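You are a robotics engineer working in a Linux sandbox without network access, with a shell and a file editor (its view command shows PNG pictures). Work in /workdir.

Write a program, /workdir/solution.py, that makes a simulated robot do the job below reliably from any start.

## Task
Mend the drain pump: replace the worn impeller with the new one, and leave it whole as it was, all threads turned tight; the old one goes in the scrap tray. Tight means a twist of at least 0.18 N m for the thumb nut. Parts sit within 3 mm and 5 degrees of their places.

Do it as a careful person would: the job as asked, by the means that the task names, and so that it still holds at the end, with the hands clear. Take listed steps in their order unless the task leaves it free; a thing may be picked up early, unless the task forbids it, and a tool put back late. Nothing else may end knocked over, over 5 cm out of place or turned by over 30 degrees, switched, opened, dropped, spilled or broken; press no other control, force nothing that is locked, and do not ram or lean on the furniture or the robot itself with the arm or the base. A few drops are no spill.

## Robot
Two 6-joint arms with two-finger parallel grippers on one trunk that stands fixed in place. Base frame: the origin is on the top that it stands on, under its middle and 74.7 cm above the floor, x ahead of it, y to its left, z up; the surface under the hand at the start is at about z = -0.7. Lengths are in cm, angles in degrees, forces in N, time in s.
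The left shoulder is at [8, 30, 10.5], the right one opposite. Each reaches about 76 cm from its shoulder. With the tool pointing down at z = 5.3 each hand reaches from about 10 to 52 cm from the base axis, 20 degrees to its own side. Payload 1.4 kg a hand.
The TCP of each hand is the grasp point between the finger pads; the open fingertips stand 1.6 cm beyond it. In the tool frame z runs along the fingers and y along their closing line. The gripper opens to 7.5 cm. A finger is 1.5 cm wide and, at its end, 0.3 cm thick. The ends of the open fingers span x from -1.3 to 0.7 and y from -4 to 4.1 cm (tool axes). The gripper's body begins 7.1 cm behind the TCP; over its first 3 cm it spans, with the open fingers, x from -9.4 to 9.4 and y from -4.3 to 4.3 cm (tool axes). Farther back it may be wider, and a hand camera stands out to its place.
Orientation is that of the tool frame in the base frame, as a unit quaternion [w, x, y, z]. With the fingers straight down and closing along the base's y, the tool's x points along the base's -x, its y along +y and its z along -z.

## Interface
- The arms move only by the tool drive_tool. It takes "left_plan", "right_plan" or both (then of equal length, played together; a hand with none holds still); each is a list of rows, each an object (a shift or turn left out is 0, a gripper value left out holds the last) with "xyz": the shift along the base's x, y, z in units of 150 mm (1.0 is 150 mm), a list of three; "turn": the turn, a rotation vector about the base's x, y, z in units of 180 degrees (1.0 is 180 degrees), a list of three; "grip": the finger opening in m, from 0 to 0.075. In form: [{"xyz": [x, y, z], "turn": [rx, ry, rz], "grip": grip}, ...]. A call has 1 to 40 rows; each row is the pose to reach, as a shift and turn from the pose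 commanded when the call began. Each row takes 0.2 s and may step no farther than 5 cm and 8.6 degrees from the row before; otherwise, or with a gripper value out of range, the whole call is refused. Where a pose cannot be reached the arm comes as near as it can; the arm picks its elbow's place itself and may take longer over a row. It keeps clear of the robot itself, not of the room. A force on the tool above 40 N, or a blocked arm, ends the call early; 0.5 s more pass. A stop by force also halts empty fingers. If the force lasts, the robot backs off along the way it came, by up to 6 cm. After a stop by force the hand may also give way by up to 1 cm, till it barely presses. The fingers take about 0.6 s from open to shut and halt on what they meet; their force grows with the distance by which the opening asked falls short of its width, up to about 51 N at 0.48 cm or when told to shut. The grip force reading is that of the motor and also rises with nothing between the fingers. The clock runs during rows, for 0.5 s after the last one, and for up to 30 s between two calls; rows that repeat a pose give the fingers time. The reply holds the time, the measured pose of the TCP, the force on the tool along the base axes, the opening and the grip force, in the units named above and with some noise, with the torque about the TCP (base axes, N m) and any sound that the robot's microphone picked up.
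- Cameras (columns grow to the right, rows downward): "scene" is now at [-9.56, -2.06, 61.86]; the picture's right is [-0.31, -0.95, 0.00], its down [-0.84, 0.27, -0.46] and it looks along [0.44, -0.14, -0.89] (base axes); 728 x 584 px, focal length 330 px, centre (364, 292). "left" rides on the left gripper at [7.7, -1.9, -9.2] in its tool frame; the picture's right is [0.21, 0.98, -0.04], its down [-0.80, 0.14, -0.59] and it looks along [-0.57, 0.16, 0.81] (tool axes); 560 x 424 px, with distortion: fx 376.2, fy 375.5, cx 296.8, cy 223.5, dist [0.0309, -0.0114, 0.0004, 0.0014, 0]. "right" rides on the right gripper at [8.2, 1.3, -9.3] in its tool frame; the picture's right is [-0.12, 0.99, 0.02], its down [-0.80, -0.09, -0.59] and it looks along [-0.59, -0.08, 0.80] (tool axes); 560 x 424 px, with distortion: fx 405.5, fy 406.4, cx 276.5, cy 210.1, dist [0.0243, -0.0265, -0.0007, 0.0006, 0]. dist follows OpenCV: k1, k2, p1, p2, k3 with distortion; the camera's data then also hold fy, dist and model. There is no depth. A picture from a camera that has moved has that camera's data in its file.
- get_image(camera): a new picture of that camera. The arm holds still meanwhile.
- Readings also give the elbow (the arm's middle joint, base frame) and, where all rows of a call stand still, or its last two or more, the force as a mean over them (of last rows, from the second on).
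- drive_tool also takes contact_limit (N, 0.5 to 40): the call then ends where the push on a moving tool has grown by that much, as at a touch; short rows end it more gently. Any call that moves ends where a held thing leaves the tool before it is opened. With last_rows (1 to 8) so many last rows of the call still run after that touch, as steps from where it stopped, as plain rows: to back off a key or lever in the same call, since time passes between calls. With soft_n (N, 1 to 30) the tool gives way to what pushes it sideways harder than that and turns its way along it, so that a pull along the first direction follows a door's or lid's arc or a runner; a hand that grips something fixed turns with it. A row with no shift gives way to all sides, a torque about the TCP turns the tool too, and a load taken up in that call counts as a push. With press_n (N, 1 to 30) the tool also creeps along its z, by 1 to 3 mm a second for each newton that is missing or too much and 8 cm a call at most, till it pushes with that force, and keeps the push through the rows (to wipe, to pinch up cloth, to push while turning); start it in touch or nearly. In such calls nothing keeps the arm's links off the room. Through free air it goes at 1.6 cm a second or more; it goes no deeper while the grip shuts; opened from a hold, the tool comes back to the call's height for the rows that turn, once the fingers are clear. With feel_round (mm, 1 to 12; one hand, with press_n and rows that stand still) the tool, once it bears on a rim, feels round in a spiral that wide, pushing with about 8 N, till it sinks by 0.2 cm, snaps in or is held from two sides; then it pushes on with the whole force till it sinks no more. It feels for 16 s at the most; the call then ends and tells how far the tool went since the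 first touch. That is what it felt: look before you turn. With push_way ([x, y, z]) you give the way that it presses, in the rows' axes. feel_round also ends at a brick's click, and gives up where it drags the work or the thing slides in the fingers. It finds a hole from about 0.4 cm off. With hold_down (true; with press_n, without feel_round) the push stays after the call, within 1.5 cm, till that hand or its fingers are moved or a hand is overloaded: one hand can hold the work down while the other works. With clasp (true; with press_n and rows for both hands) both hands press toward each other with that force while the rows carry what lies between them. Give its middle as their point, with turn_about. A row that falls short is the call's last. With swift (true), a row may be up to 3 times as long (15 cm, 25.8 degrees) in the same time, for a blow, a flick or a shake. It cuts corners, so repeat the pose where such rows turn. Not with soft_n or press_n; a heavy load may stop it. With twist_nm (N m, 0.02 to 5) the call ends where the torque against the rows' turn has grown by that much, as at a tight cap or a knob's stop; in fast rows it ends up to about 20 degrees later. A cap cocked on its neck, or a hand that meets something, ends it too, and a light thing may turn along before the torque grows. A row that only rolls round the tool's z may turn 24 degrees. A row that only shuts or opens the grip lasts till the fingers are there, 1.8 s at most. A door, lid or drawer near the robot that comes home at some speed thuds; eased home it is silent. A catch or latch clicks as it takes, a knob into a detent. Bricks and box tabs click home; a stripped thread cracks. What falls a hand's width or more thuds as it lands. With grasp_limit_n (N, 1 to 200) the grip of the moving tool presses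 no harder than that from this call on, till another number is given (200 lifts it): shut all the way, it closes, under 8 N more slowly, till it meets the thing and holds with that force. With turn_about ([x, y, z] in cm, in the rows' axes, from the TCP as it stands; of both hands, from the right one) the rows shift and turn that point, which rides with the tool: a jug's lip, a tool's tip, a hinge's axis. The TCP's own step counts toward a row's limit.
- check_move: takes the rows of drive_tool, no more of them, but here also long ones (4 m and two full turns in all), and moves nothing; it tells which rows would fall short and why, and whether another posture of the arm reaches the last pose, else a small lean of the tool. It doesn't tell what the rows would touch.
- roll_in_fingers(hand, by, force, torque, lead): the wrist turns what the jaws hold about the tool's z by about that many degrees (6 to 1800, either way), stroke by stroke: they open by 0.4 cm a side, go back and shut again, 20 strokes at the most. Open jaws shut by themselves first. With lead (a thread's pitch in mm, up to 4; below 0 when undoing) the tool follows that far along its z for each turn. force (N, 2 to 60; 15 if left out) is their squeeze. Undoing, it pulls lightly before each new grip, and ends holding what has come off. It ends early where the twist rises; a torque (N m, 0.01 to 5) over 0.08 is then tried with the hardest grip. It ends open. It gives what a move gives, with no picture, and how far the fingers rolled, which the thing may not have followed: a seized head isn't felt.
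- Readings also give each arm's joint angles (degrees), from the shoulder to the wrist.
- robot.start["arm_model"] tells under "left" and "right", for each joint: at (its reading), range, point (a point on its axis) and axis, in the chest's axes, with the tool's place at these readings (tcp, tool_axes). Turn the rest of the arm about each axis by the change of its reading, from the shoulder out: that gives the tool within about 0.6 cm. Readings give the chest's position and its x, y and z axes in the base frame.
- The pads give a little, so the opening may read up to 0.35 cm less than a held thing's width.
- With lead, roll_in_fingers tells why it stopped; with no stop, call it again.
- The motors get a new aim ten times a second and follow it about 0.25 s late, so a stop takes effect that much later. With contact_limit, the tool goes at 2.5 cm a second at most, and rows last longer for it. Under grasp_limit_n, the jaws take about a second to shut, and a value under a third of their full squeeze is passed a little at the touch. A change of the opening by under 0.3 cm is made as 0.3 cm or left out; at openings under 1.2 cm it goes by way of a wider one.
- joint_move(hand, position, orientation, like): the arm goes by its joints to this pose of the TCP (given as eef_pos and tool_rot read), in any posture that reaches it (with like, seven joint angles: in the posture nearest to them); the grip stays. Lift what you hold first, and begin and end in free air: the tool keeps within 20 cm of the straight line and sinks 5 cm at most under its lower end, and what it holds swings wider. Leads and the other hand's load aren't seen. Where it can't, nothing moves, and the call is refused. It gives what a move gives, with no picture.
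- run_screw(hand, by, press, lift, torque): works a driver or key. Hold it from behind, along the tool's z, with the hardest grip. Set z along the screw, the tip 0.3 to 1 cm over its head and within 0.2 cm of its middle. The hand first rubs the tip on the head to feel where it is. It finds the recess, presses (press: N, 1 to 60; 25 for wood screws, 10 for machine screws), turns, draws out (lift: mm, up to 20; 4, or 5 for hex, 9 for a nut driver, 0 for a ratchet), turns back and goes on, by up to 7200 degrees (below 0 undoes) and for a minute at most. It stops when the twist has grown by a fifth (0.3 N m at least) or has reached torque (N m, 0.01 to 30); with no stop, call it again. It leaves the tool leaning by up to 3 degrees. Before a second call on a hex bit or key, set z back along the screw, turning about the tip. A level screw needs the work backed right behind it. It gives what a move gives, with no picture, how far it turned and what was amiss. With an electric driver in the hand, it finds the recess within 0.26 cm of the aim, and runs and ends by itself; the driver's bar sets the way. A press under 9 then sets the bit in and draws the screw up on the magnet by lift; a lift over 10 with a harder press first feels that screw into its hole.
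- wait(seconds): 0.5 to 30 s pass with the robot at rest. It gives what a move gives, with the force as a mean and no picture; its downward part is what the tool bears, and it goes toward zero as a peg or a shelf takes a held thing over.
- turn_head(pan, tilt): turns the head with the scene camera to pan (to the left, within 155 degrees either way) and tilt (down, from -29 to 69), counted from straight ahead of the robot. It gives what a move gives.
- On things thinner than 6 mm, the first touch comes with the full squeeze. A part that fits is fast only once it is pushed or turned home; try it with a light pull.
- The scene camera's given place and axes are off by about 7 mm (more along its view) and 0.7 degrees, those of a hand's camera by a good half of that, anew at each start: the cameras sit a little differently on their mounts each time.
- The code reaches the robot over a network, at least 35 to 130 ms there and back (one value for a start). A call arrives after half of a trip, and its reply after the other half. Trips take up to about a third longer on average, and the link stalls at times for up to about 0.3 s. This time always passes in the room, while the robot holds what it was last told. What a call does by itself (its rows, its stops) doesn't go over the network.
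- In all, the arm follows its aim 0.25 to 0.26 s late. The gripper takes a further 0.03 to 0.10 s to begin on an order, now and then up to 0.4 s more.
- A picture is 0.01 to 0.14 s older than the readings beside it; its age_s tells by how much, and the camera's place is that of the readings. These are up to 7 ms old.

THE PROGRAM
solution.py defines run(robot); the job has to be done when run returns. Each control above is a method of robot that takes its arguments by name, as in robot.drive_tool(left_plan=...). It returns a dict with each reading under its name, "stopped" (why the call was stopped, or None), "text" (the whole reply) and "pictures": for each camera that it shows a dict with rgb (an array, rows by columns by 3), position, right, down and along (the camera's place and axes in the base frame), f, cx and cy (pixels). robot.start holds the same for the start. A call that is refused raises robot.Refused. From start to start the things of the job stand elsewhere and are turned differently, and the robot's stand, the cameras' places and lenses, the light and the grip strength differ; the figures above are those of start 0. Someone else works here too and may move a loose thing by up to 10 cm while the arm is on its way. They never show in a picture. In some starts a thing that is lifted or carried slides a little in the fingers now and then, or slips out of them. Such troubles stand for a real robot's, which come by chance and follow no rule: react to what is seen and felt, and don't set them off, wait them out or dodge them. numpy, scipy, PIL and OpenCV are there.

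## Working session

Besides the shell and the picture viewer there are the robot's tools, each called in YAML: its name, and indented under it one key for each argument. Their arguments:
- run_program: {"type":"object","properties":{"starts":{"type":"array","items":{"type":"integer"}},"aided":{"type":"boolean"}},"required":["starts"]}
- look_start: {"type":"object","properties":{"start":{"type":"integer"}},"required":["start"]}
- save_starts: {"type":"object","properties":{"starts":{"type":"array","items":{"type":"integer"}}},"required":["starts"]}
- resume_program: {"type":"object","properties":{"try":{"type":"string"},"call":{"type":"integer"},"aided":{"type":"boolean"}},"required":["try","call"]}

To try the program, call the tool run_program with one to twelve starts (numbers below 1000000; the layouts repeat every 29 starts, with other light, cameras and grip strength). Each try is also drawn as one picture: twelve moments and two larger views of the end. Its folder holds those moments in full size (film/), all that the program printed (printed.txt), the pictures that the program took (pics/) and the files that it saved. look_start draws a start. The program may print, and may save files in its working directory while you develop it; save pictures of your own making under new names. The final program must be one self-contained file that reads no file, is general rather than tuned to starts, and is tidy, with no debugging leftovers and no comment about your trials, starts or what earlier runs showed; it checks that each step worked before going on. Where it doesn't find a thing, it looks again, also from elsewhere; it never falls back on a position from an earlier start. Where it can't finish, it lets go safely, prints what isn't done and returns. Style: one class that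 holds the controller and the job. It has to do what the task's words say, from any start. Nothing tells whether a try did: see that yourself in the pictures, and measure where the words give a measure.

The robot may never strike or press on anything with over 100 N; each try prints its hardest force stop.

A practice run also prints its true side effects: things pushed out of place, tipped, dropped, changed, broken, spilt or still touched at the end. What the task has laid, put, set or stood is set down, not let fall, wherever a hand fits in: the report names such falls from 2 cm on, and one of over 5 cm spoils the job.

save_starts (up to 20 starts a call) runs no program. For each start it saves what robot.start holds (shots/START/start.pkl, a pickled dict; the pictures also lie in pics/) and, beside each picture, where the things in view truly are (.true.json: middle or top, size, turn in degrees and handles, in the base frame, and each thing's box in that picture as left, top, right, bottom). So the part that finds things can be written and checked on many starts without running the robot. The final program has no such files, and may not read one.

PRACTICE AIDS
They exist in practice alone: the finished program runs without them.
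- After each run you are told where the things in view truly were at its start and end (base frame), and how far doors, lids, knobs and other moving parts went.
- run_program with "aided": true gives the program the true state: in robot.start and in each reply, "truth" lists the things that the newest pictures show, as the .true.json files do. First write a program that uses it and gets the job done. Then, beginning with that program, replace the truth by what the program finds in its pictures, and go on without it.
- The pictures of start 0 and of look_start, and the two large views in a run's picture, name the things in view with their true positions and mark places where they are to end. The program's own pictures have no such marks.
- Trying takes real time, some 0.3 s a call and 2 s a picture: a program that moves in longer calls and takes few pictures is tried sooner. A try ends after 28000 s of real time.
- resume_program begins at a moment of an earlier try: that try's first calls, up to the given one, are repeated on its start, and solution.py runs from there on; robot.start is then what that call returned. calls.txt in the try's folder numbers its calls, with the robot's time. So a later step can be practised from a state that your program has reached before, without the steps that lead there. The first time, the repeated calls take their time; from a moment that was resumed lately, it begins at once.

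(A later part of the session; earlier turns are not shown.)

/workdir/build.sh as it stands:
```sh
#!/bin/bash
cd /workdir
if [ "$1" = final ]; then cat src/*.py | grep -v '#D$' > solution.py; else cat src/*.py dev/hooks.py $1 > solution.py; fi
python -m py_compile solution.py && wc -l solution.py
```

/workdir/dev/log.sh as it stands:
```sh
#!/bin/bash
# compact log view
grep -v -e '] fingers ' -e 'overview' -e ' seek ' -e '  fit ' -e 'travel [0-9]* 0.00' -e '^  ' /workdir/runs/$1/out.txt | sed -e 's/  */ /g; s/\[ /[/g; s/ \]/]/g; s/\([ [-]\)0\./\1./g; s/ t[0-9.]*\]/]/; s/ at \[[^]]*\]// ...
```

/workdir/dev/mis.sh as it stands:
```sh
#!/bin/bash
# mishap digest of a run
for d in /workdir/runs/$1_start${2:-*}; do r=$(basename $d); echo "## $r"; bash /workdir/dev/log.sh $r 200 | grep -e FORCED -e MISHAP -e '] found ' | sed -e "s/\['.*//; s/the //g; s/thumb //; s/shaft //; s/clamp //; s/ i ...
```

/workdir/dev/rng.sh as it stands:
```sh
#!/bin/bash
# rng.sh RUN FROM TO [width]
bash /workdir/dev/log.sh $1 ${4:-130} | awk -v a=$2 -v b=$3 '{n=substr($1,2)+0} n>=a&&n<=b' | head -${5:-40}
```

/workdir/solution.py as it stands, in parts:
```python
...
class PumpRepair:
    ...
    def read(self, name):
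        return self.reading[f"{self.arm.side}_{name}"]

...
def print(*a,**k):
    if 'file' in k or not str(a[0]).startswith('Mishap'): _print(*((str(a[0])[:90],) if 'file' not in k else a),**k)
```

run_program:
  starts: [249,244,251,252,253,255,203,204,205,206]
  aided: true

```text
start 249: the program ran to its end; ended at 842 s after 525 calls; force stops 0; side effects: none; picture: runs/037_start249/film.png
truly, at the start (base frame, cm): new impeller middle [17.0, -0.3, 0.5], turned 153.0 degrees; pump housing middle [16.3, -16.1, 8.4], turned -98.0 degrees; clamp bar middle [17.9, -16.3, 9.2], turned -98.0 degrees; thumb nut middle [18.7, -11.0, 10.2], turned 22.0 degrees; thumb nut middle [17.1, -21.7, 10.0], turned -98.0 degrees; leaflet middle [45.5, -22.7, 11.7], turned -86.0 degrees; scrap tray middle [19.8, -44.7, 0.7], turned -101.0 degrees; dust filter middle [38.6, -56.2, 0.1], turned -98.0 degrees; trim sleeve middle [-1.4, -46.0, 2.1], turned -57.0 degrees
truly, at the end (base frame, cm): pump housing middle [16.3, -16.1, 8.4], turned -99.0 degrees; clamp bar middle [17.8, -16.4, 9.2], turned -98.0 degrees; thumb nut middle [18.7, -11.0, 10.0], turned -7.0 degrees; thumb nut middle [17.1, -21.7, 10.0], turned 36.0 degrees; worn impeller middle [20.2, -42.7, 0.9], turned 168.0 degrees; scrap top [19.8, -44.6, -0.4], turned -101.0 degrees; leaflet middle [45.5, -22.7, 11.7], turned -86.0 degrees; scrap tray middle [19.8, -44.6, 0.7], turned -101.0 degrees; trim sleeve middle [-1.4, -46.0, 2.1], turned -57.0 degrees; dust filter middle [38.6, -56.2, 0.1], turned -98.0 degrees
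The pump is mended.

start 244: the program ran to its end; ended at 846 s after 532 calls; force stops 0; side effects: none; picture: runs/037_start244/film.png
truly, at the start (base frame, cm): new impeller middle [11.8, -19.3, 0.7], turned 136.0 degrees; pump housing middle [20.1, -12.6, 8.0], turned -76.0 degrees; clamp bar middle [21.6, -12.3, 8.7], turned -76.0 degrees; thumb nut middle [20.4, -7.6, 9.4], turned 58.0 degrees; thumb nut middle [22.8, -16.9, 9.4], turned -76.0 degrees; scrap top [33.5, -35.7, 0.0], turned -75.0 degrees; scrap tray middle [33.5, -35.7, 1.1], turned -75.0 degrees; dust filter middle [55.1, -35.7, 0.4], turned -60.0 degrees; leaflet middle [41.6, -0.5, 12.4], turned -71.0 degrees; trim sleeve middle [14.2, -46.3, 2.5], turned -49.0 degrees
truly, at the end (base frame, cm): pump housing middle [20.2, -12.6, 8.0], turned -76.0 degrees; clamp bar middle [21.6, -12.3, 8.7], turned -77.0 degrees; thumb nut middle [20.4, -7.6, 9.4], turned 104.0 degrees; thumb nut middle [22.8, -16.9, 9.4], turned 43.0 degrees; worn impeller middle [34.0, -37.7, 1.1], turned -135.0 degrees; scrap top [33.5, -35.7, 0.0], turned -75.0 degrees; scrap tray middle [33.5, -35.7, 1.1], turned -75.0 degrees; leaflet middle [41.6, -0.5, 12.4], turned -71.0 degrees; dust filter middle [55.1, -35.7, 0.4], turned -60.0 degrees
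The pump is mended.

start 251: the program ran to its end; ended at 744 s after 463 calls; force stops 0; side effects: none; picture: runs/037_start251/film.png
truly, at the start (base frame, cm): new impeller middle [19.1, 5.3, 1.2], turned 3.0 degrees; pump housing middle [19.6, -10.1, 8.9], turned -81.0 degrees; clamp bar middle [21.2, -9.9, 9.7], turned -81.0 degrees; thumb nut middle [20.4, -4.7, 10.6], turned 82.0 degrees; thumb nut middle [22.0, -15.1, 10.6], turned -76.0 degrees; scrap top [31.8, -34.1, 0.4], turned -91.0 degrees; scrap tray middle [31.8, -34.1, 1.5], turned -91.0 degrees; dust filter middle [50.2, -39.7, 0.8], turned -59.0 degrees; leaflet middle [39.4, 0.7, 13.1], turned -73.0 degrees; trim sleeve middle [12.9, -41.5, 2.9], turned -81.0 degrees
truly, at the end (base frame, cm): pump housing middle [19.6, -10.1, 8.9], turned -81.0 degrees; clamp bar middle [21.1, -9.9, 9.7], turned -82.0 degrees; thumb nut middle [20.4, -4.7, 10.5], turned -180.0 degrees; thumb nut middle [22.0, -15.1, 10.5], turned -122.0 degrees; worn impeller middle [31.9, -36.1, 1.6], turned -151.0 degrees; scrap top [31.8, -34.1, 0.4], turned -91.0 degrees; scrap tray middle [31.8, -34.1, 1.5], turned -91.0 degrees; trim sleeve middle [12.9, -41.5, 2.9], turned -81.0 degrees; leaflet middle [39.4, 0.7, 13.1], turned -73.0 degrees; dust filter middle [50.2, -39.7, 0.8], turned -59.0 degrees
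The pump is mended.

start 252: the program ran to its end; ended at 871 s after 524 calls; force stops 0; side effects: none; picture: runs/037_start252/film.png
truly, at the start (base frame, cm): new impeller middle [24.4, 37.2, 0.4], turned 120.0 degrees; pump housing middle [17.7, 18.7, 8.0], turned -91.0 degrees; clamp bar middle [19.2, 18.7, 8.8], turned -91.0 degrees; thumb nut middle [19.3, 23.8, 9.6], turned -91.0 degrees; thumb nut middle [19.1, 13.5, 9.6], turned -91.0 degrees; scrap top [25.5, -7.1, -0.4], turned -94.0 degrees; leaflet middle [48.3, 24.7, 13.5], turned -103.0 degrees; dust filter middle [38.8, -12.0, 0.1], turned -95.0 degrees; scrap tray middle [25.5, -7.1, 0.7], turned -94.0 degrees; trim sleeve middle [7.1, -10.8, 2.1], turned -69.0 degrees
truly, at the end (base frame, cm): pump housing middle [17.6, 18.8, 8.0], turned -91.0 degrees; clamp bar middle [19.1, 18.8, 8.8], turned -91.0 degrees; shaft clip middle [19.2, 18.7, 8.3], turned -91.0 degrees; thumb nut middle [19.3, 23.8, 9.6], turned -126.0 degrees; thumb nut middle [19.1, 13.5, 9.6], turned -26.0 degrees; worn impeller middle [26.0, -5.3, 0.8], turned -124.0 degrees; scrap top [25.5, -7.2, -0.4], turned -94.0 degrees; dust filter middle [38.8, -12.0, 0.1], turned -95.0 degrees; leaflet middle [48.3, 24.7, 13.5], turned -103.0 degrees; scrap tray middle [25.5, -7.2, 0.7], turned -94.0 degrees; trim sleeve middle [7.1, -10.8, 2.1], turned -69.0 degrees
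The pump is mended.

start 253: the program ran to its end; ended at 1010 s after 593 calls; force stops 0; side effects: none; picture: runs/037_start253/film.png
truly, at the start (base frame, cm): new impeller middle [16.9, 3.0, 0.2], turned 23.0 degrees; pump housing middle [14.2, -10.6, 8.0], turned -91.0 degrees; clamp bar middle [15.8, -10.6, 8.7], turned -91.0 degrees; thumb nut middle [15.9, -5.3, 9.6], turned 147.0 degrees; thumb nut middle [15.7, -15.8, 9.5], turned -91.0 degrees; scrap top [20.8, -36.0, -0.6], turned -95.0 degrees; scrap tray middle [20.8, -36.0, 0.5], turned -95.0 degrees; leaflet middle [40.7, -13.2, 11.8], turned -81.0 degrees; dust filter middle [41.0, -49.0, -0.1], turned -107.0 degrees; trim sleeve middle [2.5, -45.0, 1.9], turned -35.0 degrees
truly, at the end (base frame, cm): pump housing middle [14.2, -10.5, 8.0], turned -91.0 degrees; clamp bar middle [15.7, -10.5, 8.7], turned -92.0 degrees; thumb nut middle [15.9, -5.3, 9.6], turned 155.0 degrees; thumb nut middle [15.7, -15.8, 9.6], turned 16.0 degrees; worn impeller middle [20.8, -37.9, 0.6], turned 116.0 degrees; scrap top [20.8, -36.0, -0.6], turned -95.0 degrees; scrap tray middle [20.8, -36.0, 0.5], turned -95.0 degrees; leaflet middle [40.9, -13.2, 11.8], turned -80.0 degrees; dust filter middle [41.0, -49.0, -0.1], turned -107.0 degrees; trim sleeve middle [2.5, -45.0, 1.9], turned -35.0 degrees
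The pump is mended.

start 255: the program ran to its end; ended at 790 s after 486 calls; force stops 0; side effects: none; picture: runs/037_start255/film.png
truly, at the start (base frame, cm): new impeller middle [15.1, 0.6, 0.9], turned -61.0 degrees; pump housing middle [17.7, -17.6, 8.3], turned -94.0 degrees; clamp bar middle [19.1, -17.7, 9.0], turned -94.0 degrees; thumb nut middle [19.5, -12.8, 9.8], turned -24.0 degrees; thumb nut middle [18.8, -22.6, 9.9], turned 137.0 degrees; leaflet middle [44.0, -21.0, 13.1], turned -98.0 degrees; scrap tray middle [22.3, -46.4, 1.3], turned -92.0 degrees; dust filter middle [43.6, -50.8, 0.7], turned -36.0 degrees; trim sleeve middle [-1.2, -49.3, 2.7], turned -40.0 degrees
truly, at the end (base frame, cm): pump housing middle [17.6, -17.6, 8.3], turned -94.0 degrees; clamp bar middle [19.1, -17.7, 9.0], turned -94.0 degrees; thumb nut middle [19.5, -12.8, 9.7], turned -60.0 degrees; thumb nut middle [18.8, -22.6, 9.7], turned -35.0 degrees; worn impeller middle [22.2, -46.4, 1.3], turned 178.0 degrees; scrap top [22.3, -46.4, 0.2], turned -92.0 degrees; leaflet middle [44.0, -21.0, 13.1], turned -98.0 degrees; scrap tray middle [22.3, -46.4, 1.3], turned -92.0 degrees; dust filter middle [43.6, -50.8, 0.7], turned -36.0 degrees; trim sleeve middle [-1.2, -49.3, 2.7], turned -40.0 degrees
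The pump is mended.

start 203: the program ran to its end; ended at 725 s after 462 calls; force stops 0; side effects: none; picture: runs/037_start203/film.png
truly, at the start (base frame, cm): new impeller middle [18.8, 7.9, 0.5], turned -106.0 degrees; pump housing middle [17.3, -5.0, 8.1], turned -97.0 degrees; clamp bar middle [18.8, -5.2, 8.8], turned -97.0 degrees; thumb nut middle [19.4, -0.1, 9.6], turned 3.0 degrees; thumb nut middle [18.3, -10.2, 9.6], turned -112.0 degrees; scrap top [21.8, -32.7, -0.3], turned -82.0 degrees; scrap tray middle [21.8, -32.7, 0.8], turned -82.0 degrees; dust filter middle [35.2, -37.6, 0.2], turned -97.0 degrees; leaflet middle [44.2, -4.7, 13.6], turned -94.0 degrees; trim sleeve middle [-3.0, -38.2, 2.2], turned -97.0 degrees
truly, at the end (base frame, cm): pump housing middle [17.3, -4.9, 8.1], turned -97.0 degrees; clamp bar middle [18.8, -5.1, 8.8], turned -97.0 degrees; thumb nut middle [19.4, -0.1, 9.6], turned -59.0 degrees; thumb nut middle [18.3, -10.2, 9.6], turned 140.0 degrees; worn impeller middle [22.1, -34.7, 0.9], turned 141.0 degrees; scrap top [21.8, -32.7, -0.3], turned -82.0 degrees; scrap tray middle [21.8, -32.7, 0.8], turned -82.0 degrees; dust filter middle [35.2, -37.6, 0.2], turned -97.0 degrees; leaflet middle [44.2, -4.7, 13.6], turned -94.0 degrees; trim sleeve middle [-3.0, -38.2, 2.2], turned -97.0 degrees
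The pump is mended.

start 204: the program ran to its end; ended at 561 s after 263 calls; force stops 0; side effects: none; picture: runs/037_start204/film.png
truly, at the start (base frame, cm): new impeller middle [10.9, -2.1, 0.2], turned 164.0 degrees; pump housing middle [19.7, -14.2, 7.6], turned -85.0 degrees; clamp bar middle [21.2, -14.1, 8.3], turned -85.0 degrees; thumb nut middle [20.8, -9.2, 9.1], turned 155.0 degrees; thumb nut middle [21.5, -19.0, 9.1], turned -115.0 degrees; scrap top [29.0, -37.8, -0.5], turned -91.0 degrees; scrap tray middle [29.0, -37.8, 0.6], turned -91.0 degrees; dust filter middle [48.7, -46.0, -0.1], turned -23.0 degrees; leaflet middle [48.1, -3.7, 13.3], turned -97.0 degrees; trim sleeve middle [4.3, -48.3, 2.0], turned -36.0 degrees
truly, at the end (base frame, cm): new impeller middle [10.9, -2.1, 0.2], turned 164.0 degrees; pump housing middle [19.7, -14.2, 7.6], turned -85.0 degrees; clamp bar middle [21.2, -14.1, 8.3], turned -86.0 degrees; thumb nut middle [20.8, -9.2, 9.1], turned 155.0 degrees; thumb nut middle [17.6, 2.5, 0.3], turned 141.0 degrees; scrap top [29.0, -37.8, -0.5], turned -91.0 degrees; scrap tray middle [29.0, -37.8, 0.6], turned -91.0 degrees; trim sleeve middle [4.3, -48.3, 2.0], turned -36.0 degrees; dust filter middle [48.7, -46.0, -0.1], turned -23.0 degrees; leaflet middle [48.1, -3.7, 13.3], turned -97.0 degrees
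Stopped because the thumb nut could not be put in its place. Not done:

start 205: the program ran to its end; ended at 834 s after 503 calls; force stops 0; side effects: none; picture: runs/037_start205/film.png
truly, at the start (base frame, cm): new impeller middle [0.8, 9.5, 1.3], turned -104.0 degrees; pump housing middle [12.9, -8.8, 9.2], turned -86.0 degrees; clamp bar middle [14.5, -8.7, 10.0], turned -86.0 degrees; thumb nut middle [14.2, -3.3, 10.9], turned -38.0 degrees; thumb nut middle [14.9, -14.1, 10.9], turned 92.0 degrees; scrap top [21.8, -36.3, 0.4], turned -90.0 degrees; dust filter middle [36.4, -38.4, 0.9], turned -103.0 degrees; scrap tray middle [21.8, -36.3, 1.5], turned -90.0 degrees; leaflet middle [39.0, -3.5, 12.8], turned -101.0 degrees; trim sleeve middle [-0.2, -42.0, 2.9], turned -100.0 degrees
truly, at the end (base frame, cm): pump housing middle [13.0, -8.8, 9.2], turned -86.0 degrees; clamp bar middle [14.5, -8.8, 10.0], turned -87.0 degrees; thumb nut middle [14.2, -3.3, 10.8], turned 16.0 degrees; thumb nut middle [14.9, -14.1, 10.8], turned -2.0 degrees; worn impeller middle [21.8, -34.3, 1.7], turned -166.0 degrees; scrap top [21.8, -36.3, 0.4], turned -90.0 degrees; scrap tray middle [21.8, -36.3, 1.5], turned -90.0 degrees; dust filter middle [36.4, -38.4, 0.9], turned -103.0 degrees; trim sleeve middle [-0.2, -42.0, 2.9], turned -100.0 degrees; leaflet middle [39.0, -3.5, 12.8], turned -101.0 degrees
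The pump is mended.

start 206: the program ran to its end; ended at 783 s after 469 calls; force stops 0; side effects: none; picture: runs/037_start206/film.png
truly, at the start (base frame, cm): new impeller middle [22.5, 37.2, 0.5], turned -124.0 degrees; pump housing middle [17.4, 14.7, 8.4], turned -88.0 degrees; clamp bar middle [19.0, 14.7, 9.2], turned -88.0 degrees; thumb nut middle [18.8, 20.1, 10.0], turned 112.0 degrees; thumb nut middle [19.2, 9.4, 10.0], turned 8.0 degrees; scrap top [25.6, -10.6, -0.3], turned -83.0 degrees; dust filter middle [38.7, -20.1, 0.1], turned -33.0 degrees; leaflet middle [48.6, 17.3, 13.4], turned -88.0 degrees; scrap tray middle [25.6, -10.6, 0.8], turned -83.0 degrees; trim sleeve middle [7.5, -13.4, 2.2], turned -78.0 degrees
truly, at the end (base frame, cm): pump housing middle [17.4, 14.7, 8.4], turned -88.0 degrees; clamp bar middle [18.9, 14.8, 9.2], turned -89.0 degrees; shaft clip middle [19.0, 14.7, 8.6], turned -72.0 degrees; thumb nut middle [18.8, 20.1, 10.0], turned 86.0 degrees; thumb nut middle [19.2, 9.4, 10.0], turned -13.0 degrees; worn impeller middle [25.4, -8.7, 0.9], turned -113.0 degrees; scrap top [25.6, -10.6, -0.3], turned -83.0 degrees; leaflet middle [48.6, 17.3, 13.4], turned -88.0 degrees; dust filter middle [38.7, -20.1, 0.1], turned -33.0 degrees; scrap tray middle [25.6, -10.6, 0.8], turned -83.0 degrees; trim sleeve middle [7.5, -13.4, 2.2], turned -78.0 degrees
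The pump is mended.
```

```bash
cd /workdir && bash dev/mis.sh 037 '*' 600; bash dev/rng.sh 037_start204 50 135 170 40
```

```text
## 037_start203
[59] FORCED nut rise [5.13 .13 9.69];[77] found nut fallen err [-.08 .26 .3] tilt 1.9/0;

## 037_start204
[58] FORCED nut travel [2.91 1.03 11.97];[73] found nut fallen err [-.44 .75 .45] tilt 77.9/90;[83] fingers didn't close on nut ;[96] found nut fallen err [-.26 .78 .4] tilt 93.2/90;[102] fingers didn't close on nut ;[118] found nut fallen err [-.28 .67 .38] tilt 90.8/90;[125] fingers didn't close on nut ;[141] there is no clear way for arm ;[154] found nut fallen err [-.26 .79 .32] tilt 88.7/90;[154] there is no room for hand at nut ;[173] found nut fallen err [-.27 .74 .38] tilt 92.0/90;[173] there is no room for hand at nut ;[189] found nut fallen err [-.28 .74 .4] tilt 89.8/90;[189] there 

## 037_start205
[25] found scrap tray table err [.35 -.32 -.11] tilt .0/0;[66] FORCED nut travel [-12.27 -2.27 1.43];[81] found nut fallen err [3.07 5.16 -3.23] tilt 177.9/3;[99] nut doesn't lie as it was set down ;[113] found nut fallen err [.45 .1 .21] tilt 91.3/90;

## 037_start206
[110] FORCED nut rise [-5.33 .03 10.42];[128] found nut fallen err [.21 -.12 .23] tilt 1.3/0;

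## 037_start244
[24] found scrap tray table err [-.08 .26 -.01] tilt .3/0;[119] FORCED nut travel [-13.05 -2.99 5.92];[134] found nut table err [-.16 .26 .03] tilt 3.6/0;[417] FORCED nut travel [-6.33 1.58 11.06];[432] found nut fallen err [-.21 .29 .18] tilt 40.9/44;

## 037_start249
[298] FORCED nut travel [-2.02 4.51 10.73];[316] found nut fallen err [.36 -.31 .68] tilt 176.9/180;[336] nut doesn't lie as it was set down ;[352] found nut fallen err [.2 -.17 .51] tilt 89.8/90;[448] FORCED nut travel [9.22 8.06 11.01];[463] found nut table err [.15 -.25 .33] tilt 2.8/0;

## 037_start251
[57] FORCED nut travel [-3.35 -12.28 1.38];[72] found nut table err [.33 .01 -.16] tilt .8/0;

## 037_start252
[110] FORCED nut travel [-5.05 .45 11.62];[138] found nut fallen err [.01 .13 .97] tilt 93.5/90;[145] there is no room for hand at nut ;[161] found nut fallen err [.21 .1 .55] tilt 91.8/90;[435] FORCED nut travel [13.44 -2.33 10.49];[450] found nut table err [.2 .06 .29] tilt 3.0/0;

## 037_start253
[25] found scrap tray table err [.1 -.16 .4] tilt .1/0;[64] FORCED nut rise [5.29 -.21 9.31];[162] FORCED nut travel [8.72 13.77 10.48];[177] found nut fallen err [.49 .09 .09] tilt 39.1/90;[201] found nut fallen err [.12 .1 .32] tilt 18.8/90;[207] fingers didn't close on nut ;[235] found nut fallen err [.23 -.14 .49] tilt 92.3/90;[265] found nut fallen err [-.07 -.37 .62] tilt 41.4/44;

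## 037_start255
[304] FORCED nut travel [-14.02 4.36 8.09];[319] found nut fallen err [-.26 .43 .38] tilt 8.5/0;

[53] pull 6.78 .64
[56] hold thumb nut .51 .76 [-.19 -.02 2.4] [-3.25 .32] err [-.54 .77 .32] yaw 158.3/165.0 tilt 3.2/1
[57] spot thumb nut 1500 [19.5 2.] 4.17 34.74 .00 3.27
[58] FORCED thumb nut travel [2.91 1.03 11.97]
[60] MISHAP the thumb nut slipped out of the fingers ['lay_down', 'set_down', 'travel', '_d', 'drive'] [22.46 -15.32 15.98]
[64] seated thumb nut .17 [.08 -.07 -.01] [.15 .4 .] err [.37 -1.03 .13] yaw -85.5/95.0 tilt .0/90
[64] inspect thumb nut [18.97 -14.51 6.78] .69 1
[67] seated thumb nut .26 [.06 -.15 -.13] [.5 .55 .] err [.37 -1.03 .13] yaw -85.5/95.0 tilt .0/90
[67] inspect thumb nut [23.81 -18.64 5.28] .98 2
[70] seated thumb nut .33 [-.17 -.24 -.03] [.48 -.99 .] err [.37 -1.03 .13] yaw -85.5/95.0 tilt .0/90
[70] inspect thumb nut [19.09 -16. 12.78] 1.06 2
[73] seated thumb nut .33 [.01 .11 .11] [-.56 .19 -.] err [.37 -1.03 .13] yaw -85.5/95.0 tilt .0/90
[73] inspect thumb nut [23.81 -18.64 5.28] 1.52 4
[73] fallen thumb nut 4 136.59 .63 .78 err [-.44 .75 .45] yaw -71.1/95.0 tilt 77.9/90
[73] found thumb nut fallen err [-.44 .75 .45] yaw -71.1/95.0 tilt 77.9/90
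[73] odd thumb nut 2.28 [.43 .2 2.43] 22.39 57.44 18
[75] follow thumb nut .61 [-.13 -.08 .14] err [-.57 .67 .59] yaw -71.1/95.0 tilt 78.0/90
[78] !! drive_tool ["right hand out of reach, approached as far as the arm can: row 2 (row 2: the arm would meet the robot's body; short by .5 cm and 1.0 degrees)"]
[79] !! drive_tool ["right hand out of reach, approached as far as the arm can: row 1 (row 1: the arm would meet the robot's body; short by .4 cm and 1.0 degrees)"]
[80] !! drive_tool ["right hand out of reach, approached as far as the arm can: row 1 (row 1: the arm would meet the robot's body; short by .4 cm and 1.0 degrees)"]
[81] !! drive_tool ["right hand out of reach, approached as far as the arm can: row 1 (row 1: the arm would meet the robot's body; short by .4 cm and 1.0 degrees)"]
[82] follow thumb nut .51 [-.02 -.16 .22] err [-.68 .41 .8] yaw -71.1/95.0 tilt 78.1/90
[83] MISHAP the fingers didn't close on the thumb nut ['take', 'close_on'] [19.11 -17.14 10.74]
[87] seated thumb nut .17 [-.02 -.06 -.06] [-.26 -.47 -.] err [.27 -1.63 .13] yaw -85.5/128.0 tilt .0/90
[87] inspect thumb nut [20.58 -15.88 9.78] .68 1
[90] seated thumb nut .18 [-.02 .03 .02] [-.49 .1 -.] err [.27 -1.63 .13] yaw -85.5/128.0 tilt .0/90
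[90] inspect thumb nut [20.58 -15.88 9.78] 1.45 2
[93] seated thumb nut .19 [-.06 -.11 -.03] [.63 -.41 .] err [.27 -1.63 .13] yaw -85.5/128.0 tilt .0/90
[93] inspect thumb nut [20.58 -15.88 9.78] 2.00 3
[96] seated thumb nut .26 [-. .04 .04] [-.74 .67 -.] err [.27 -1.63 .13] yaw -85.5/128.0 tilt .0/90
[96] inspect thumb nut [20.82 -18.88 3.78] .69 4
[96] fallen thumb nut 4 182.07 .74 .57 err [-.26 .78 .4] yaw -42.1/128.0 tilt 93.2/90
[96] found thumb nut fallen err [-.26 .78 .4] yaw -42.1/128.0 tilt 93.2/90
[96] odd thumb nut 2.28 [-1.26 .49 1.88] 64.83 28.69 1
[98] follow thumb nut .88 [.22 -.01 .05] err [-.04 .76 .45] yaw -41.9/128.0 tilt 93.2/90
[101] follow thumb nut .82 [-.05 .04 -.16] err [-.09 .81 .29] yaw -42.0/128.0 tilt 93.2/90
[102] MISHAP the fingers didn't close on the thumb nut ['take', 'close_on'] [20.7 -16.86 12.22]
[106] seated thumb nut .17 [.04 .03 .02] [-.11 -.44 .] err [-.13 -1.43 .13] yaw -85.5/135.0 tilt .0/90
[106] inspect thumb nut [20.58 -15.88 9.78] .70 1
[109] seated thumb nut .12 [.03 -.13 .03] [.71 .16 .] err [-.13 -1.43 .13] yaw -85.5/135.0 tilt .0/90
```

```bash
cd /workdir && rm -rf src_037 && cp -r src src_037 && bash build.sh final && awk 'length>112{print FILENAME": "FNR": "length}' solution.py; grep -n -e 'note(' -e 'trace(' -e '_cmp' -e 'open(' -e truth solution.py; python - <<'E'
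import ast,re
s=open('solution.py').read(); t=ast.parse(s)
names=[n.name for n in ast.walk(t) if isinstance(n,(ast.FunctionDef,ast.ClassDef))]+[x.id for n in t.body if isinstance(n,ast.Assign) for x in ast.walk(n.targets[0]) if isinstance(x,ast.Name)]
print([n for n in names if len(re.findall(r'\b'+n+r'\b',s))<2])
E
head -30 solution.py; md5sum solution.py
```

```text
1771 solution.py
['__init__']
"""Mend the drain pump: take it apart, scrap the worn impeller, build it up with the new one.

Lengths are in cm, angles in radians, and poses are 4 x 4 matrices in the base frame.
The head camera gives the rough lie of things. The hand camera is calibrated on the
outline of the fingers and the arm on the pump; every part is then placed by fitting
the edges of a simple model of it to the hand camera's pictures.
"""
from contextlib import suppress
from itertools import combinations, product
from types import SimpleNamespace as Record

import cv2
import numpy as np
from numpy.linalg import inv, norm
from scipy.optimize import least_squares
from scipy.spatial.transform import Rotation

DEG = np.pi / 180
X, Y, Z = np.eye(3)
SAME = np.eye(4)
DOWN = np.diag([-1.0, 1, -1, 1])
HALF_TURN = np.diag([-1.0, -1, 1, 1])


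# ---------------------------------------------------------------- poses

def shift(vector):
    """Translation; like the other pose helpers it also takes a stack of arguments."""
    pose = np.tile(SAME, np.shape(vector)[:-1] + (1, 1))
    pose[..., :3, 3] = vector
19a69cb6c1c4be04b05e02828823c81d  solution.py
```

run_program:
  starts: [256,257,258,259,260,261,262,263,264,265,266,267]

```text
start 256: the program ran to its end; ended at 871 s after 558 calls; force stops 0; side effects: none; picture: runs/038_start256/film.png
truly, at the start (base frame, cm): new impeller middle [14.2, 0.2, 0.8], turned 44.0 degrees; pump housing middle [17.5, 13.8, 8.4], turned -104.0 degrees; clamp bar middle [18.9, 13.4, 9.1], turned -104.0 degrees; thumb nut middle [20.2, 18.3, 9.9], turned 47.0 degrees; thumb nut middle [17.7, 8.5, 9.9], turned 178.0 degrees; scrap top [18.0, -14.5, 0.0], turned -92.0 degrees; dust filter middle [36.1, -22.3, 0.5], turned -39.0 degrees; leaflet middle [46.5, 5.0, 12.4], turned -121.0 degrees; scrap tray middle [18.0, -14.5, 1.1], turned -92.0 degrees
truly, at the end (base frame, cm): pump housing middle [17.4, 13.8, 8.4], turned -104.0 degrees; clamp bar middle [18.9, 13.4, 9.1], turned -105.0 degrees; shaft clip middle [18.9, 13.4, 8.6], turned -119.0 degrees; thumb nut middle [20.2, 18.3, 9.9], turned -121.0 degrees; thumb nut middle [17.7, 8.5, 9.9], turned 139.0 degrees; worn impeller middle [18.1, -12.8, 1.2], turned -122.0 degrees; scrap top [18.0, -14.5, 0.0], turned -92.0 degrees; dust filter middle [36.1, -22.3, 0.5], turned -39.0 degrees; scrap tray middle [18.0, -14.5, 1.1], turned -92.0 degrees; leaflet middle [46.5, 5.0, 12.4], turned -121.0 degrees; trim sleeve middle [-3.7, -14.5, 2.5], turned -86.0 degrees
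Mishap: the thumb nut slipped out of the fingers.
Mishap: the thumb nut doesn't lie as it was set down.
Mishap: the thumb nut doesn't lie as it was set down.
The pump is mended.

start 257: the program ran to its end; ended at 804 s after 507 calls; force stops 0; side effects: none; picture: runs/038_start257/film.png
truly, at the start (base frame, cm): new impeller middle [26.2, 7.8, 0.9], turned 136.0 degrees; pump housing middle [16.2, -6.7, 8.5], turned -85.0 degrees; clamp bar middle [17.7, -6.6, 9.2], turned -85.0 degrees; thumb nut middle [17.2, -1.5, 10.1], turned -50.0 degrees; thumb nut middle [18.2, -11.7, 10.0], turned -85.0 degrees; scrap top [26.9, -32.8, 0.1], turned -79.0 degrees; dust filter middle [41.0, -37.4, 0.5], turned -28.0 degrees; scrap tray middle [26.9, -32.8, 1.2], turned -79.0 degrees; leaflet middle [45.6, 7.6, 13.3], turned -81.0 degrees; trim sleeve middle [1.4, -43.2, 2.6], turned -122.0 degrees
truly, at the end (base frame, cm): pump housing middle [16.1, -6.7, 8.5], turned -85.0 degrees; clamp bar middle [17.6, -6.6, 9.2], turned -85.0 degrees; thumb nut middle [17.2, -1.5, 10.0], turned -126.0 degrees; thumb nut middle [18.2, -11.7, 10.0], turned -77.0 degrees; worn impeller middle [26.5, -30.8, 1.3], turned -139.0 degrees; scrap top [26.9, -32.8, 0.1], turned -79.0 degrees; scrap tray middle [26.9, -32.8, 1.2], turned -79.0 degrees; dust filter middle [41.0, -37.4, 0.5], turned -28.0 degrees; leaflet middle [45.6, 7.6, 13.3], turned -81.0 degrees; trim sleeve middle [1.4, -43.2, 2.6], turned -122.0 degrees
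Mishap: the clamp bar slipped out of the fingers.
The pump is mended.

start 258: the program ran to its end; ended at 728 s after 456 calls; force stops 0; side effects: none; picture: runs/038_start258/film.png
truly, at the start (base frame, cm): new impeller middle [26.3, 17.8, 0.6], turned -98.0 degrees; pump housing middle [13.5, 9.5, 8.1], turned -88.0 degrees; clamp bar middle [15.0, 9.6, 8.8], turned -88.0 degrees; thumb nut middle [14.9, 14.6, 9.6], turned 89.0 degrees; thumb nut middle [15.2, 4.6, 9.5], turned -88.0 degrees; scrap top [22.2, -16.9, -0.1], turned -95.0 degrees; dust filter middle [43.2, -25.9, 0.3], turned -63.0 degrees; leaflet middle [41.8, 17.9, 13.4], turned -87.0 degrees; scrap tray middle [22.2, -16.9, 1.0], turned -95.0 degrees; trim sleeve middle [-1.9, -24.1, 2.4], turned -88.0 degrees
truly, at the end (base frame, cm): pump housing middle [13.5, 9.5, 8.1], turned -88.0 degrees; clamp bar middle [15.0, 9.6, 8.8], turned -88.0 degrees; shaft clip middle [15.0, 9.6, 8.3], turned -72.0 degrees; thumb nut middle [14.9, 14.6, 9.6], turned 98.0 degrees; thumb nut middle [15.2, 4.6, 9.6], turned -140.0 degrees; worn impeller middle [22.9, -15.0, 1.0], turned -140.0 degrees; scrap top [22.2, -16.9, -0.1], turned -95.0 degrees; leaflet middle [41.8, 17.9, 13.4], turned -87.0 degrees; scrap tray middle [22.2, -16.9, 1.0], turned -95.0 degrees; dust filter middle [43.2, -25.9, 0.3], turned -63.0 degrees; trim sleeve middle [-1.9, -24.1, 2.4], turned -88.0 degrees
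The pump is mended.

start 259: the program ran to its end; ended at 699 s after 431 calls; force stops 0; side effects: none; picture: runs/038_start259/film.png
truly, at the start (base frame, cm): new impeller middle [23.9, 30.3, 0.7], turned 153.0 degrees; pump housing middle [15.4, 15.8, 8.7], turned -95.0 degrees; clamp bar middle [17.0, 15.6, 9.5], turned -95.0 degrees; thumb nut middle [17.5, 21.0, 10.5], turned 141.0 degrees; thumb nut middle [16.5, 10.2, 10.3], turned -95.0 degrees; scrap top [20.5, -12.4, -0.1], turned -88.0 degrees; leaflet middle [41.6, 22.6, 13.3], turned -97.0 degrees; dust filter middle [37.5, -14.1, 0.3], turned -120.0 degrees; scrap tray middle [20.5, -12.4, 1.0], turned -88.0 degrees; trim sleeve middle [-0.6, -15.6, 2.4], turned -88.0 degrees
truly, at the end (base frame, cm): pump housing middle [15.3, 15.8, 8.7], turned -95.0 degrees; clamp bar middle [16.9, 15.7, 9.5], turned -95.0 degrees; thumb nut middle [17.5, 21.0, 10.3], turned -130.0 degrees; thumb nut middle [16.5, 10.2, 10.3], turned 179.0 degrees; worn impeller middle [20.5, -9.9, 1.1], turned -102.0 degrees; scrap top [20.5, -12.4, -0.1], turned -88.0 degrees; leaflet middle [41.6, 22.6, 13.3], turned -97.0 degrees; scrap tray middle [20.5, -12.4, 1.0], turned -88.0 degrees; dust filter middle [37.5, -14.1, 0.3], turned -120.0 degrees; trim sleeve middle [-0.6, -15.6, 2.4], turned -88.0 degrees
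The pump is mended.

start 260: the program ran to its end; ended at 1511 s after 663 calls; force stops 0; side effects: none; picture: runs/038_start260/film.png
truly, at the start (base frame, cm): new impeller middle [10.6, 12.7, 0.8], turned 33.0 degrees; pump housing middle [13.5, -6.4, 8.3], turned -82.0 degrees; clamp bar middle [15.0, -6.2, 9.0], turned -82.0 degrees; thumb nut middle [14.3, -1.3, 9.8], turned -157.0 degrees; thumb nut middle [15.7, -11.2, 9.9], turned 32.0 degrees; scrap top [24.4, -30.8, 0.1], turned -70.0 degrees; dust filter middle [41.4, -30.6, 0.5], turned -50.0 degrees; scrap tray middle [24.4, -30.8, 1.2], turned -70.0 degrees; leaflet middle [39.9, 0.7, 12.4], turned -91.0 degrees; trim sleeve middle [-0.9, -40.1, 2.6], turned -123.0 degrees
truly, at the end (base frame, cm): pump housing middle [13.4, -6.4, 8.3], turned -83.0 degrees; clamp bar middle [14.9, -6.2, 9.0], turned -82.0 degrees; thumb nut middle [14.3, -1.3, 9.7], turned 61.0 degrees; thumb nut middle [15.7, -11.2, 9.7], turned 84.0 degrees; worn impeller middle [23.7, -28.9, 1.2], turned -160.0 degrees; scrap top [24.4, -30.8, 0.1], turned -70.0 degrees; scrap tray middle [24.4, -30.8, 1.2], turned -70.0 degrees; dust filter middle [41.4, -30.6, 0.5], turned -50.0 degrees; leaflet middle [39.9, 0.7, 12.4], turned -91.0 degrees; trim sleeve middle [-0.9, -40.1, 2.6], turned -123.0 degrees
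Mishap: the clamp bar slipped out of the fingers.
Mishap: the clamp bar is not to be seen.
Mishap: the clamp bar is not to be seen.
Mishap: the clamp bar doesn't lie as it was set down.
The pump is mended.

start 261: the program ran to its end; ended at 695 s after 433 calls; force stops 0; side effects: none; picture: runs/038_start261/film.png
truly, at the start (base frame, cm): new impeller middle [18.8, 7.9, 0.5], turned -106.0 degrees; pump housing middle [17.3, -5.0, 8.1], turned -97.0 degrees; clamp bar middle [18.8, -5.2, 8.8], turned -97.0 degrees; thumb nut middle [19.4, -0.1, 9.6], turned 3.0 degrees; thumb nut middle [18.3, -10.2, 9.6], turned -112.0 degrees; scrap top [21.8, -32.7, -0.3], turned -82.0 degrees; scrap tray middle [21.8, -32.7, 0.8], turned -82.0 degrees; dust filter middle [35.2, -37.6, 0.2], turned -97.0 degrees; leaflet middle [44.2, -4.7, 13.6], turned -94.0 degrees; trim sleeve middle [-3.0, -38.2, 2.2], turned -97.0 degrees
truly, at the end (base frame, cm): pump housing middle [17.3, -5.0, 8.1], turned -97.0 degrees; clamp bar middle [18.8, -5.2, 8.8], turned -97.0 degrees; thumb nut middle [19.4, -0.1, 9.6], turned -45.0 degrees; thumb nut middle [18.3, -10.2, 9.6], turned -36.0 degrees; worn impeller middle [22.1, -34.6, 0.9], turned 136.0 degrees; scrap top [21.8, -32.7, -0.3], turned -82.0 degrees; scrap tray middle [21.8, -32.7, 0.8], turned -82.0 degrees; dust filter middle [35.2, -37.6, 0.2], turned -97.0 degrees; leaflet middle [44.2, -4.7, 13.6], turned -94.0 degrees; trim sleeve middle [-3.0, -38.2, 2.2], turned -97.0 degrees
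The pump is mended.

start 262: the program ran to its end; ended at 690 s after 425 calls; force stops 0; side effects: none; picture: runs/038_start262/film.png
truly, at the start (base frame, cm): new impeller middle [10.9, -2.1, 0.2], turned 164.0 degrees; pump housing middle [19.7, -14.2, 7.6], turned -85.0 degrees; clamp bar middle [21.2, -14.1, 8.3], turned -85.0 degrees; thumb nut middle [20.8, -9.2, 9.1], turned 155.0 degrees; thumb nut middle [21.5, -19.0, 9.1], turned -115.0 degrees; scrap top [29.0, -37.8, -0.5], turned -91.0 degrees; scrap tray middle [29.0, -37.8, 0.6], turned -91.0 degrees; dust filter middle [48.7, -46.0, -0.1], turned -23.0 degrees; leaflet middle [48.1, -3.7, 13.3], turned -97.0 degrees; trim sleeve middle [4.3, -48.3, 2.0], turned -36.0 degrees
truly, at the end (base frame, cm): pump housing middle [19.7, -14.2, 7.6], turned -86.0 degrees; clamp bar middle [21.1, -14.1, 8.3], turned -86.0 degrees; thumb nut middle [20.8, -9.2, 9.0], turned -10.0 degrees; thumb nut middle [21.5, -19.0, 9.0], turned -1.0 degrees; worn impeller middle [29.1, -35.7, 0.6], turned -136.0 degrees; scrap top [29.0, -37.8, -0.5], turned -91.0 degrees; scrap tray middle [29.0, -37.8, 0.6], turned -91.0 degrees; trim sleeve middle [4.3, -48.3, 2.0], turned -36.0 degrees; dust filter middle [48.7, -46.0, -0.1], turned -23.0 degrees; leaflet middle [48.1, -3.7, 13.3], turned -97.0 degrees
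The pump is mended.

start 263: the program ran to its end; ended at 793 s after 472 calls; force stops 0; side effects: none; picture: runs/038_start263/film.png
truly, at the start (base frame, cm): new impeller middle [0.8, 9.5, 1.3], turned -104.0 degrees; pump housing middle [12.9, -8.8, 9.2], turned -86.0 degrees; clamp bar middle [14.5, -8.7, 10.0], turned -86.0 degrees; thumb nut middle [14.2, -3.3, 10.9], turned -38.0 degrees; thumb nut middle [14.9, -14.1, 10.9], turned 92.0 degrees; scrap top [21.8, -36.3, 0.4], turned -90.0 degrees; dust filter middle [36.4, -38.4, 0.9], turned -103.0 degrees; scrap tray middle [21.8, -36.3, 1.5], turned -90.0 degrees; leaflet middle [39.0, -3.5, 12.8], turned -101.0 degrees; trim sleeve middle [-0.2, -42.0, 2.9], turned -100.0 degrees
truly, at the end (base frame, cm): pump housing middle [12.9, -8.8, 9.2], turned -87.0 degrees; clamp bar middle [14.5, -8.7, 10.0], turned -87.0 degrees; shaft clip middle [14.5, -8.7, 9.4], turned -87.0 degrees; thumb nut middle [14.2, -3.3, 10.8], turned 36.0 degrees; thumb nut middle [14.9, -14.1, 10.8], turned 74.0 degrees; worn impeller middle [21.6, -38.2, 1.7], turned 156.0 degrees; scrap top [21.8, -36.3, 0.4], turned -90.0 degrees; scrap tray middle [21.8, -36.3, 1.5], turned -90.0 degrees; dust filter middle [36.4, -38.4, 0.9], turned -103.0 degrees; trim sleeve middle [-0.2, -42.0, 2.9], turned -100.0 degrees; leaflet middle [39.0, -3.5, 12.8], turned -101.0 degrees
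The pump is mended.

start 264: the program ran to its end; ended at 724 s after 445 calls; force stops 0; side effects: none; picture: runs/038_start264/film.png
truly, at the start (base frame, cm): new impeller middle [22.5, 37.2, 0.5], turned -124.0 degrees; pump housing middle [17.4, 14.7, 8.4], turned -88.0 degrees; clamp bar middle [19.0, 14.7, 9.2], turned -88.0 degrees; thumb nut middle [18.8, 20.1, 10.0], turned 112.0 degrees; thumb nut middle [19.2, 9.4, 10.0], turned 8.0 degrees; scrap top [25.6, -10.6, -0.3], turned -83.0 degrees; dust filter middle [38.7, -20.1, 0.1], turned -33.0 degrees; leaflet middle [48.6, 17.3, 13.4], turned -88.0 degrees; scrap tray middle [25.6, -10.6, 0.8], turned -83.0 degrees; trim sleeve middle [7.5, -13.4, 2.2], turned -78.0 degrees
truly, at the end (base frame, cm): pump housing middle [17.4, 14.7, 8.4], turned -88.0 degrees; clamp bar middle [18.9, 14.8, 9.2], turned -88.0 degrees; shaft clip middle [19.0, 14.7, 8.6], turned -88.0 degrees; thumb nut middle [18.8, 20.1, 10.0], turned -161.0 degrees; thumb nut middle [19.2, 9.4, 10.0], turned -9.0 degrees; worn impeller middle [25.6, -8.5, 0.9], turned -128.0 degrees; scrap top [25.6, -10.6, -0.3], turned -83.0 degrees; leaflet middle [48.6, 17.3, 13.4], turned -88.0 degrees; dust filter middle [38.7, -20.1, 0.1], turned -33.0 degrees; scrap tray middle [25.6, -10.6, 0.8], turned -83.0 degrees; trim sleeve middle [7.5, -13.4, 2.2], turned -78.0 degrees
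The pump is mended.

start 265: the program ran to its end; ended at 778 s after 467 calls; force stops 0; side effects: none; picture: runs/038_start265/film.png
truly, at the start (base frame, cm): new impeller middle [17.3, 5.3, 0.9], turned -124.0 degrees; pump housing middle [17.5, -10.6, 8.3], turned -83.0 degrees; clamp bar middle [19.0, -10.4, 9.0], turned -83.0 degrees; thumb nut middle [18.4, -5.5, 9.9], turned 158.0 degrees; thumb nut middle [19.6, -15.4, 9.8], turned -83.0 degrees; scrap top [27.9, -37.5, 0.1], turned -79.0 degrees; dust filter middle [48.2, -40.1, 0.6], turned -99.0 degrees; scrap tray middle [27.9, -37.5, 1.2], turned -79.0 degrees; leaflet middle [41.1, 1.1, 13.2], turned -100.0 degrees; trim sleeve middle [3.2, -45.5, 2.6], turned -109.0 degrees
truly, at the end (base frame, cm): pump housing middle [17.5, -10.6, 8.3], turned -84.0 degrees; clamp bar middle [19.0, -10.5, 9.0], turned -84.0 degrees; thumb nut middle [18.4, -5.5, 9.8], turned 43.0 degrees; thumb nut middle [19.6, -15.4, 9.8], turned 61.0 degrees; worn impeller middle [28.1, -39.5, 1.3], turned -139.0 degrees; scrap top [27.9, -37.5, 0.1], turned -79.0 degrees; scrap tray middle [27.9, -37.5, 1.2], turned -79.0 degrees; leaflet middle [41.1, 1.1, 13.2], turned -100.0 degrees; trim sleeve middle [3.2, -45.5, 2.6], turned -109.0 degrees; dust filter middle [48.2, -40.1, 0.6], turned -99.0 degrees
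The pump is mended.

start 266: the program ran to its end; ended at 757 s after 473 calls; force stops 0; side effects: none; picture: runs/038_start266/film.png
truly, at the start (base frame, cm): new impeller middle [30.3, -21.8, 0.5], turned -130.0 degrees; pump housing middle [27.7, -35.7, 7.9], turned -49.0 degrees; clamp bar middle [28.8, -34.7, 8.6], turned -49.0 degrees; thumb nut middle [25.6, -31.0, 9.3], turned -49.0 degrees; scrap top [39.5, -45.2, -0.2], turned 38.0 degrees; scrap tray middle [39.5, -45.2, 0.9], turned 38.0 degrees; leaflet middle [47.1, -9.8, 12.8], turned -37.0 degrees; dust filter middle [72.9, -42.1, 0.2], turned 8.0 degrees; trim sleeve middle [42.1, -67.3, 2.3], turned -2.0 degrees
truly, at the end (base frame, cm): pump housing middle [27.7, -35.7, 7.9], turned -49.0 degrees; clamp bar middle [28.8, -34.7, 8.6], turned -49.0 degrees; shaft clip middle [28.8, -34.7, 8.1], turned -60.0 degrees; thumb nut middle [25.6, -31.0, 9.3], turned -130.0 degrees; thumb nut middle [32.1, -38.4, 9.3], turned 118.0 degrees; worn impeller middle [40.9, -43.9, 0.9], turned -66.0 degrees; scrap top [39.5, -45.2, -0.2], turned 38.0 degrees; scrap tray middle [39.5, -45.2, 0.9], turned 38.0 degrees; leaflet middle [47.1, -9.8, 12.8], turned -37.0 degrees
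Mishap: the clamp bar slipped out of the fingers.
The pump is mended.

start 267: the program ran to its end; ended at 732 s after 481 calls; force stops 0; side effects: none; picture: runs/038_start267/film.png
truly, at the start (base frame, cm): new impeller middle [9.0, -11.3, 0.4], turned -160.0 degrees; pump housing middle [19.2, -11.0, 7.7], turned -79.0 degrees; clamp bar middle [20.6, -10.8, 8.4], turned -79.0 degrees; thumb nut middle [19.8, -6.0, 9.3], turned 51.0 degrees; thumb nut middle [21.5, -15.6, 9.3], turned -35.0 degrees; scrap top [30.9, -37.9, -0.3], turned -76.0 degrees; scrap tray middle [30.9, -37.9, 0.8], turned -76.0 degrees; dust filter middle [51.5, -35.5, 0.1], turned -58.0 degrees; leaflet middle [38.8, -1.2, 11.7], turned -64.0 degrees; trim sleeve middle [12.4, -44.6, 2.2], turned -100.0 degrees
truly, at the end (base frame, cm): pump housing middle [19.2, -11.0, 7.7], turned -79.0 degrees; clamp bar middle [20.6, -10.7, 8.4], turned -80.0 degrees; thumb nut middle [19.8, -6.0, 9.2], turned 9.0 degrees; thumb nut middle [21.5, -15.6, 9.2], turned -157.0 degrees; worn impeller middle [31.2, -39.9, 0.8], turned -150.0 degrees; scrap top [30.9, -37.9, -0.3], turned -76.0 degrees; scrap tray middle [30.9, -37.9, 0.8], turned -76.0 degrees; leaflet middle [38.8, -1.2, 11.7], turned -64.0 degrees; dust filter middle [51.5, -35.5, 0.1], turned -58.0 degrees
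Mishap: there is no room for the hand at the new impeller.
The pump is mended.
```

```bash
cd /workdir && cp solution.py tmp/final_038.py && ls runs/038_start260 && cat runs/038_start260/printed.txt | head -20
```

```text
calls.txt
film
film.png
pics
printed.txt
solution.py
Mishap: the clamp bar slipped out of the fingers.
Mishap: the clamp bar is not to be seen.
Mishap: the clamp bar is not to be seen.
Mishap: the clamp bar doesn't lie as it was set down.
The pump is mended.
```

View /workdir/runs/038_start260/film.png

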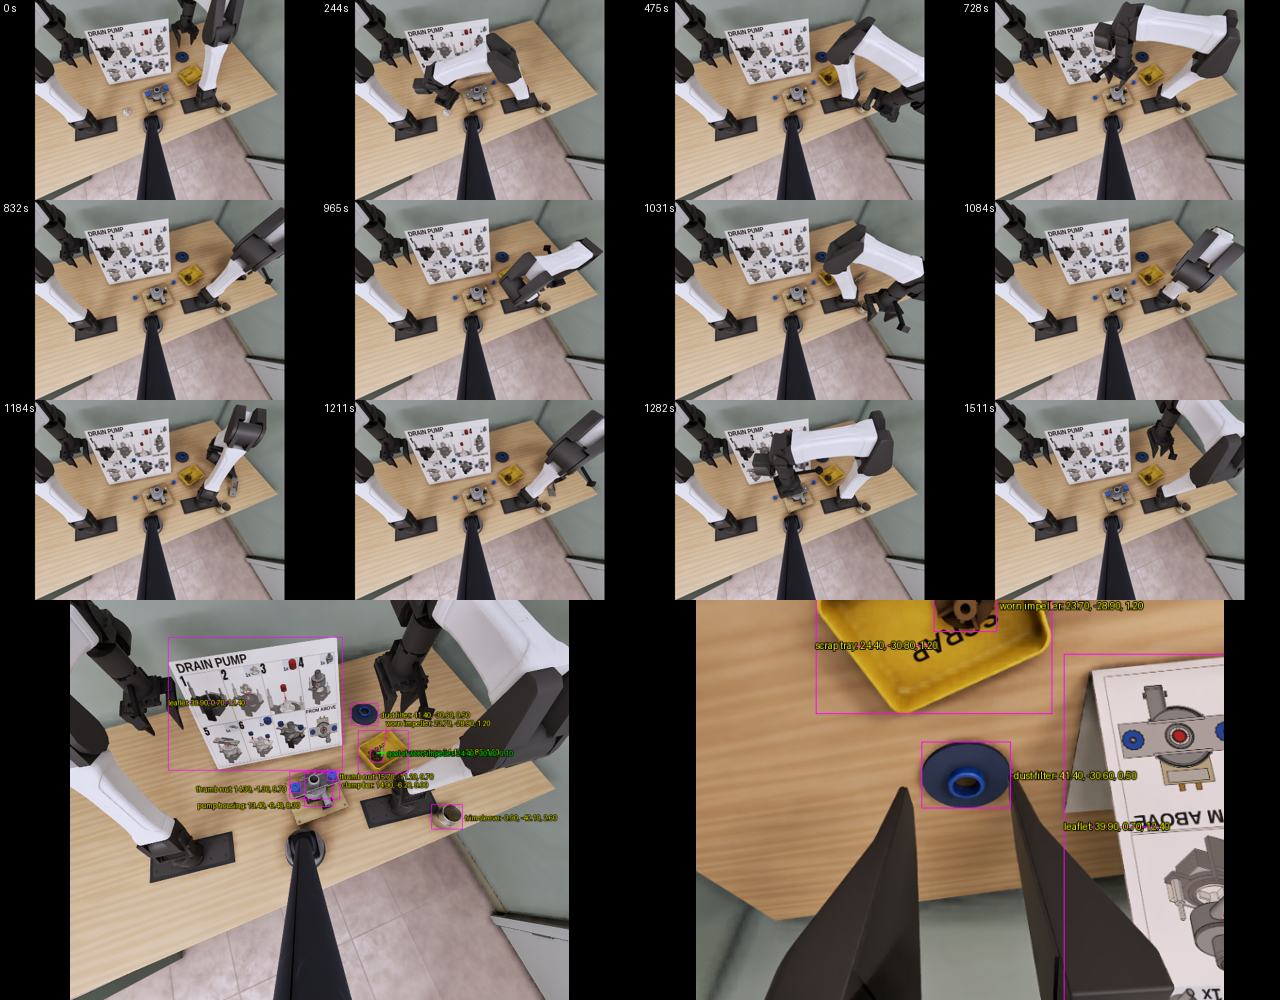

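```bash
cd /workdir && cat tmp/pv.py; grep -n -i -e wait -e thud runs/038_start260/calls.txt | head -5 | cut -c1-150; ls runs/038_start260/pics | wc -l
```

```text
exec(open('/workdir/dev/lib.py').read())
r=sys.argv[1]
calls=[l.split() for l in open(f'runs/{r}/calls.txt') if 'get_image' in l]
files=[f for f in sorted(glob.glob(f'runs/{r}/pics/*.png'),key=lambda f:int(f.split('/')[-1].split('_')[0])) if '/000_' not in f]
if sys.argv[2]=='list':
    print(' '.join(f"{i}:{c[1].split('.')[0]}{f[-9]}" for i,(c,f) in enumerate(zip(calls,files)) if float(sys.argv[3])<float(c[1])<float(sys.argv[4])))
else:
    ims=[]
    for i in map(int,sys.argv[2:]):
        im=cv2.imread(files[i])[...,::-1].copy(); cv2.putText(im,f'{i} {calls[i][1]}',(5,30),0,1,(255,0,255),2); ims.append(im); print(files[i])
    tile(ims,4,380)
207:207 348.5 s wait
458
```

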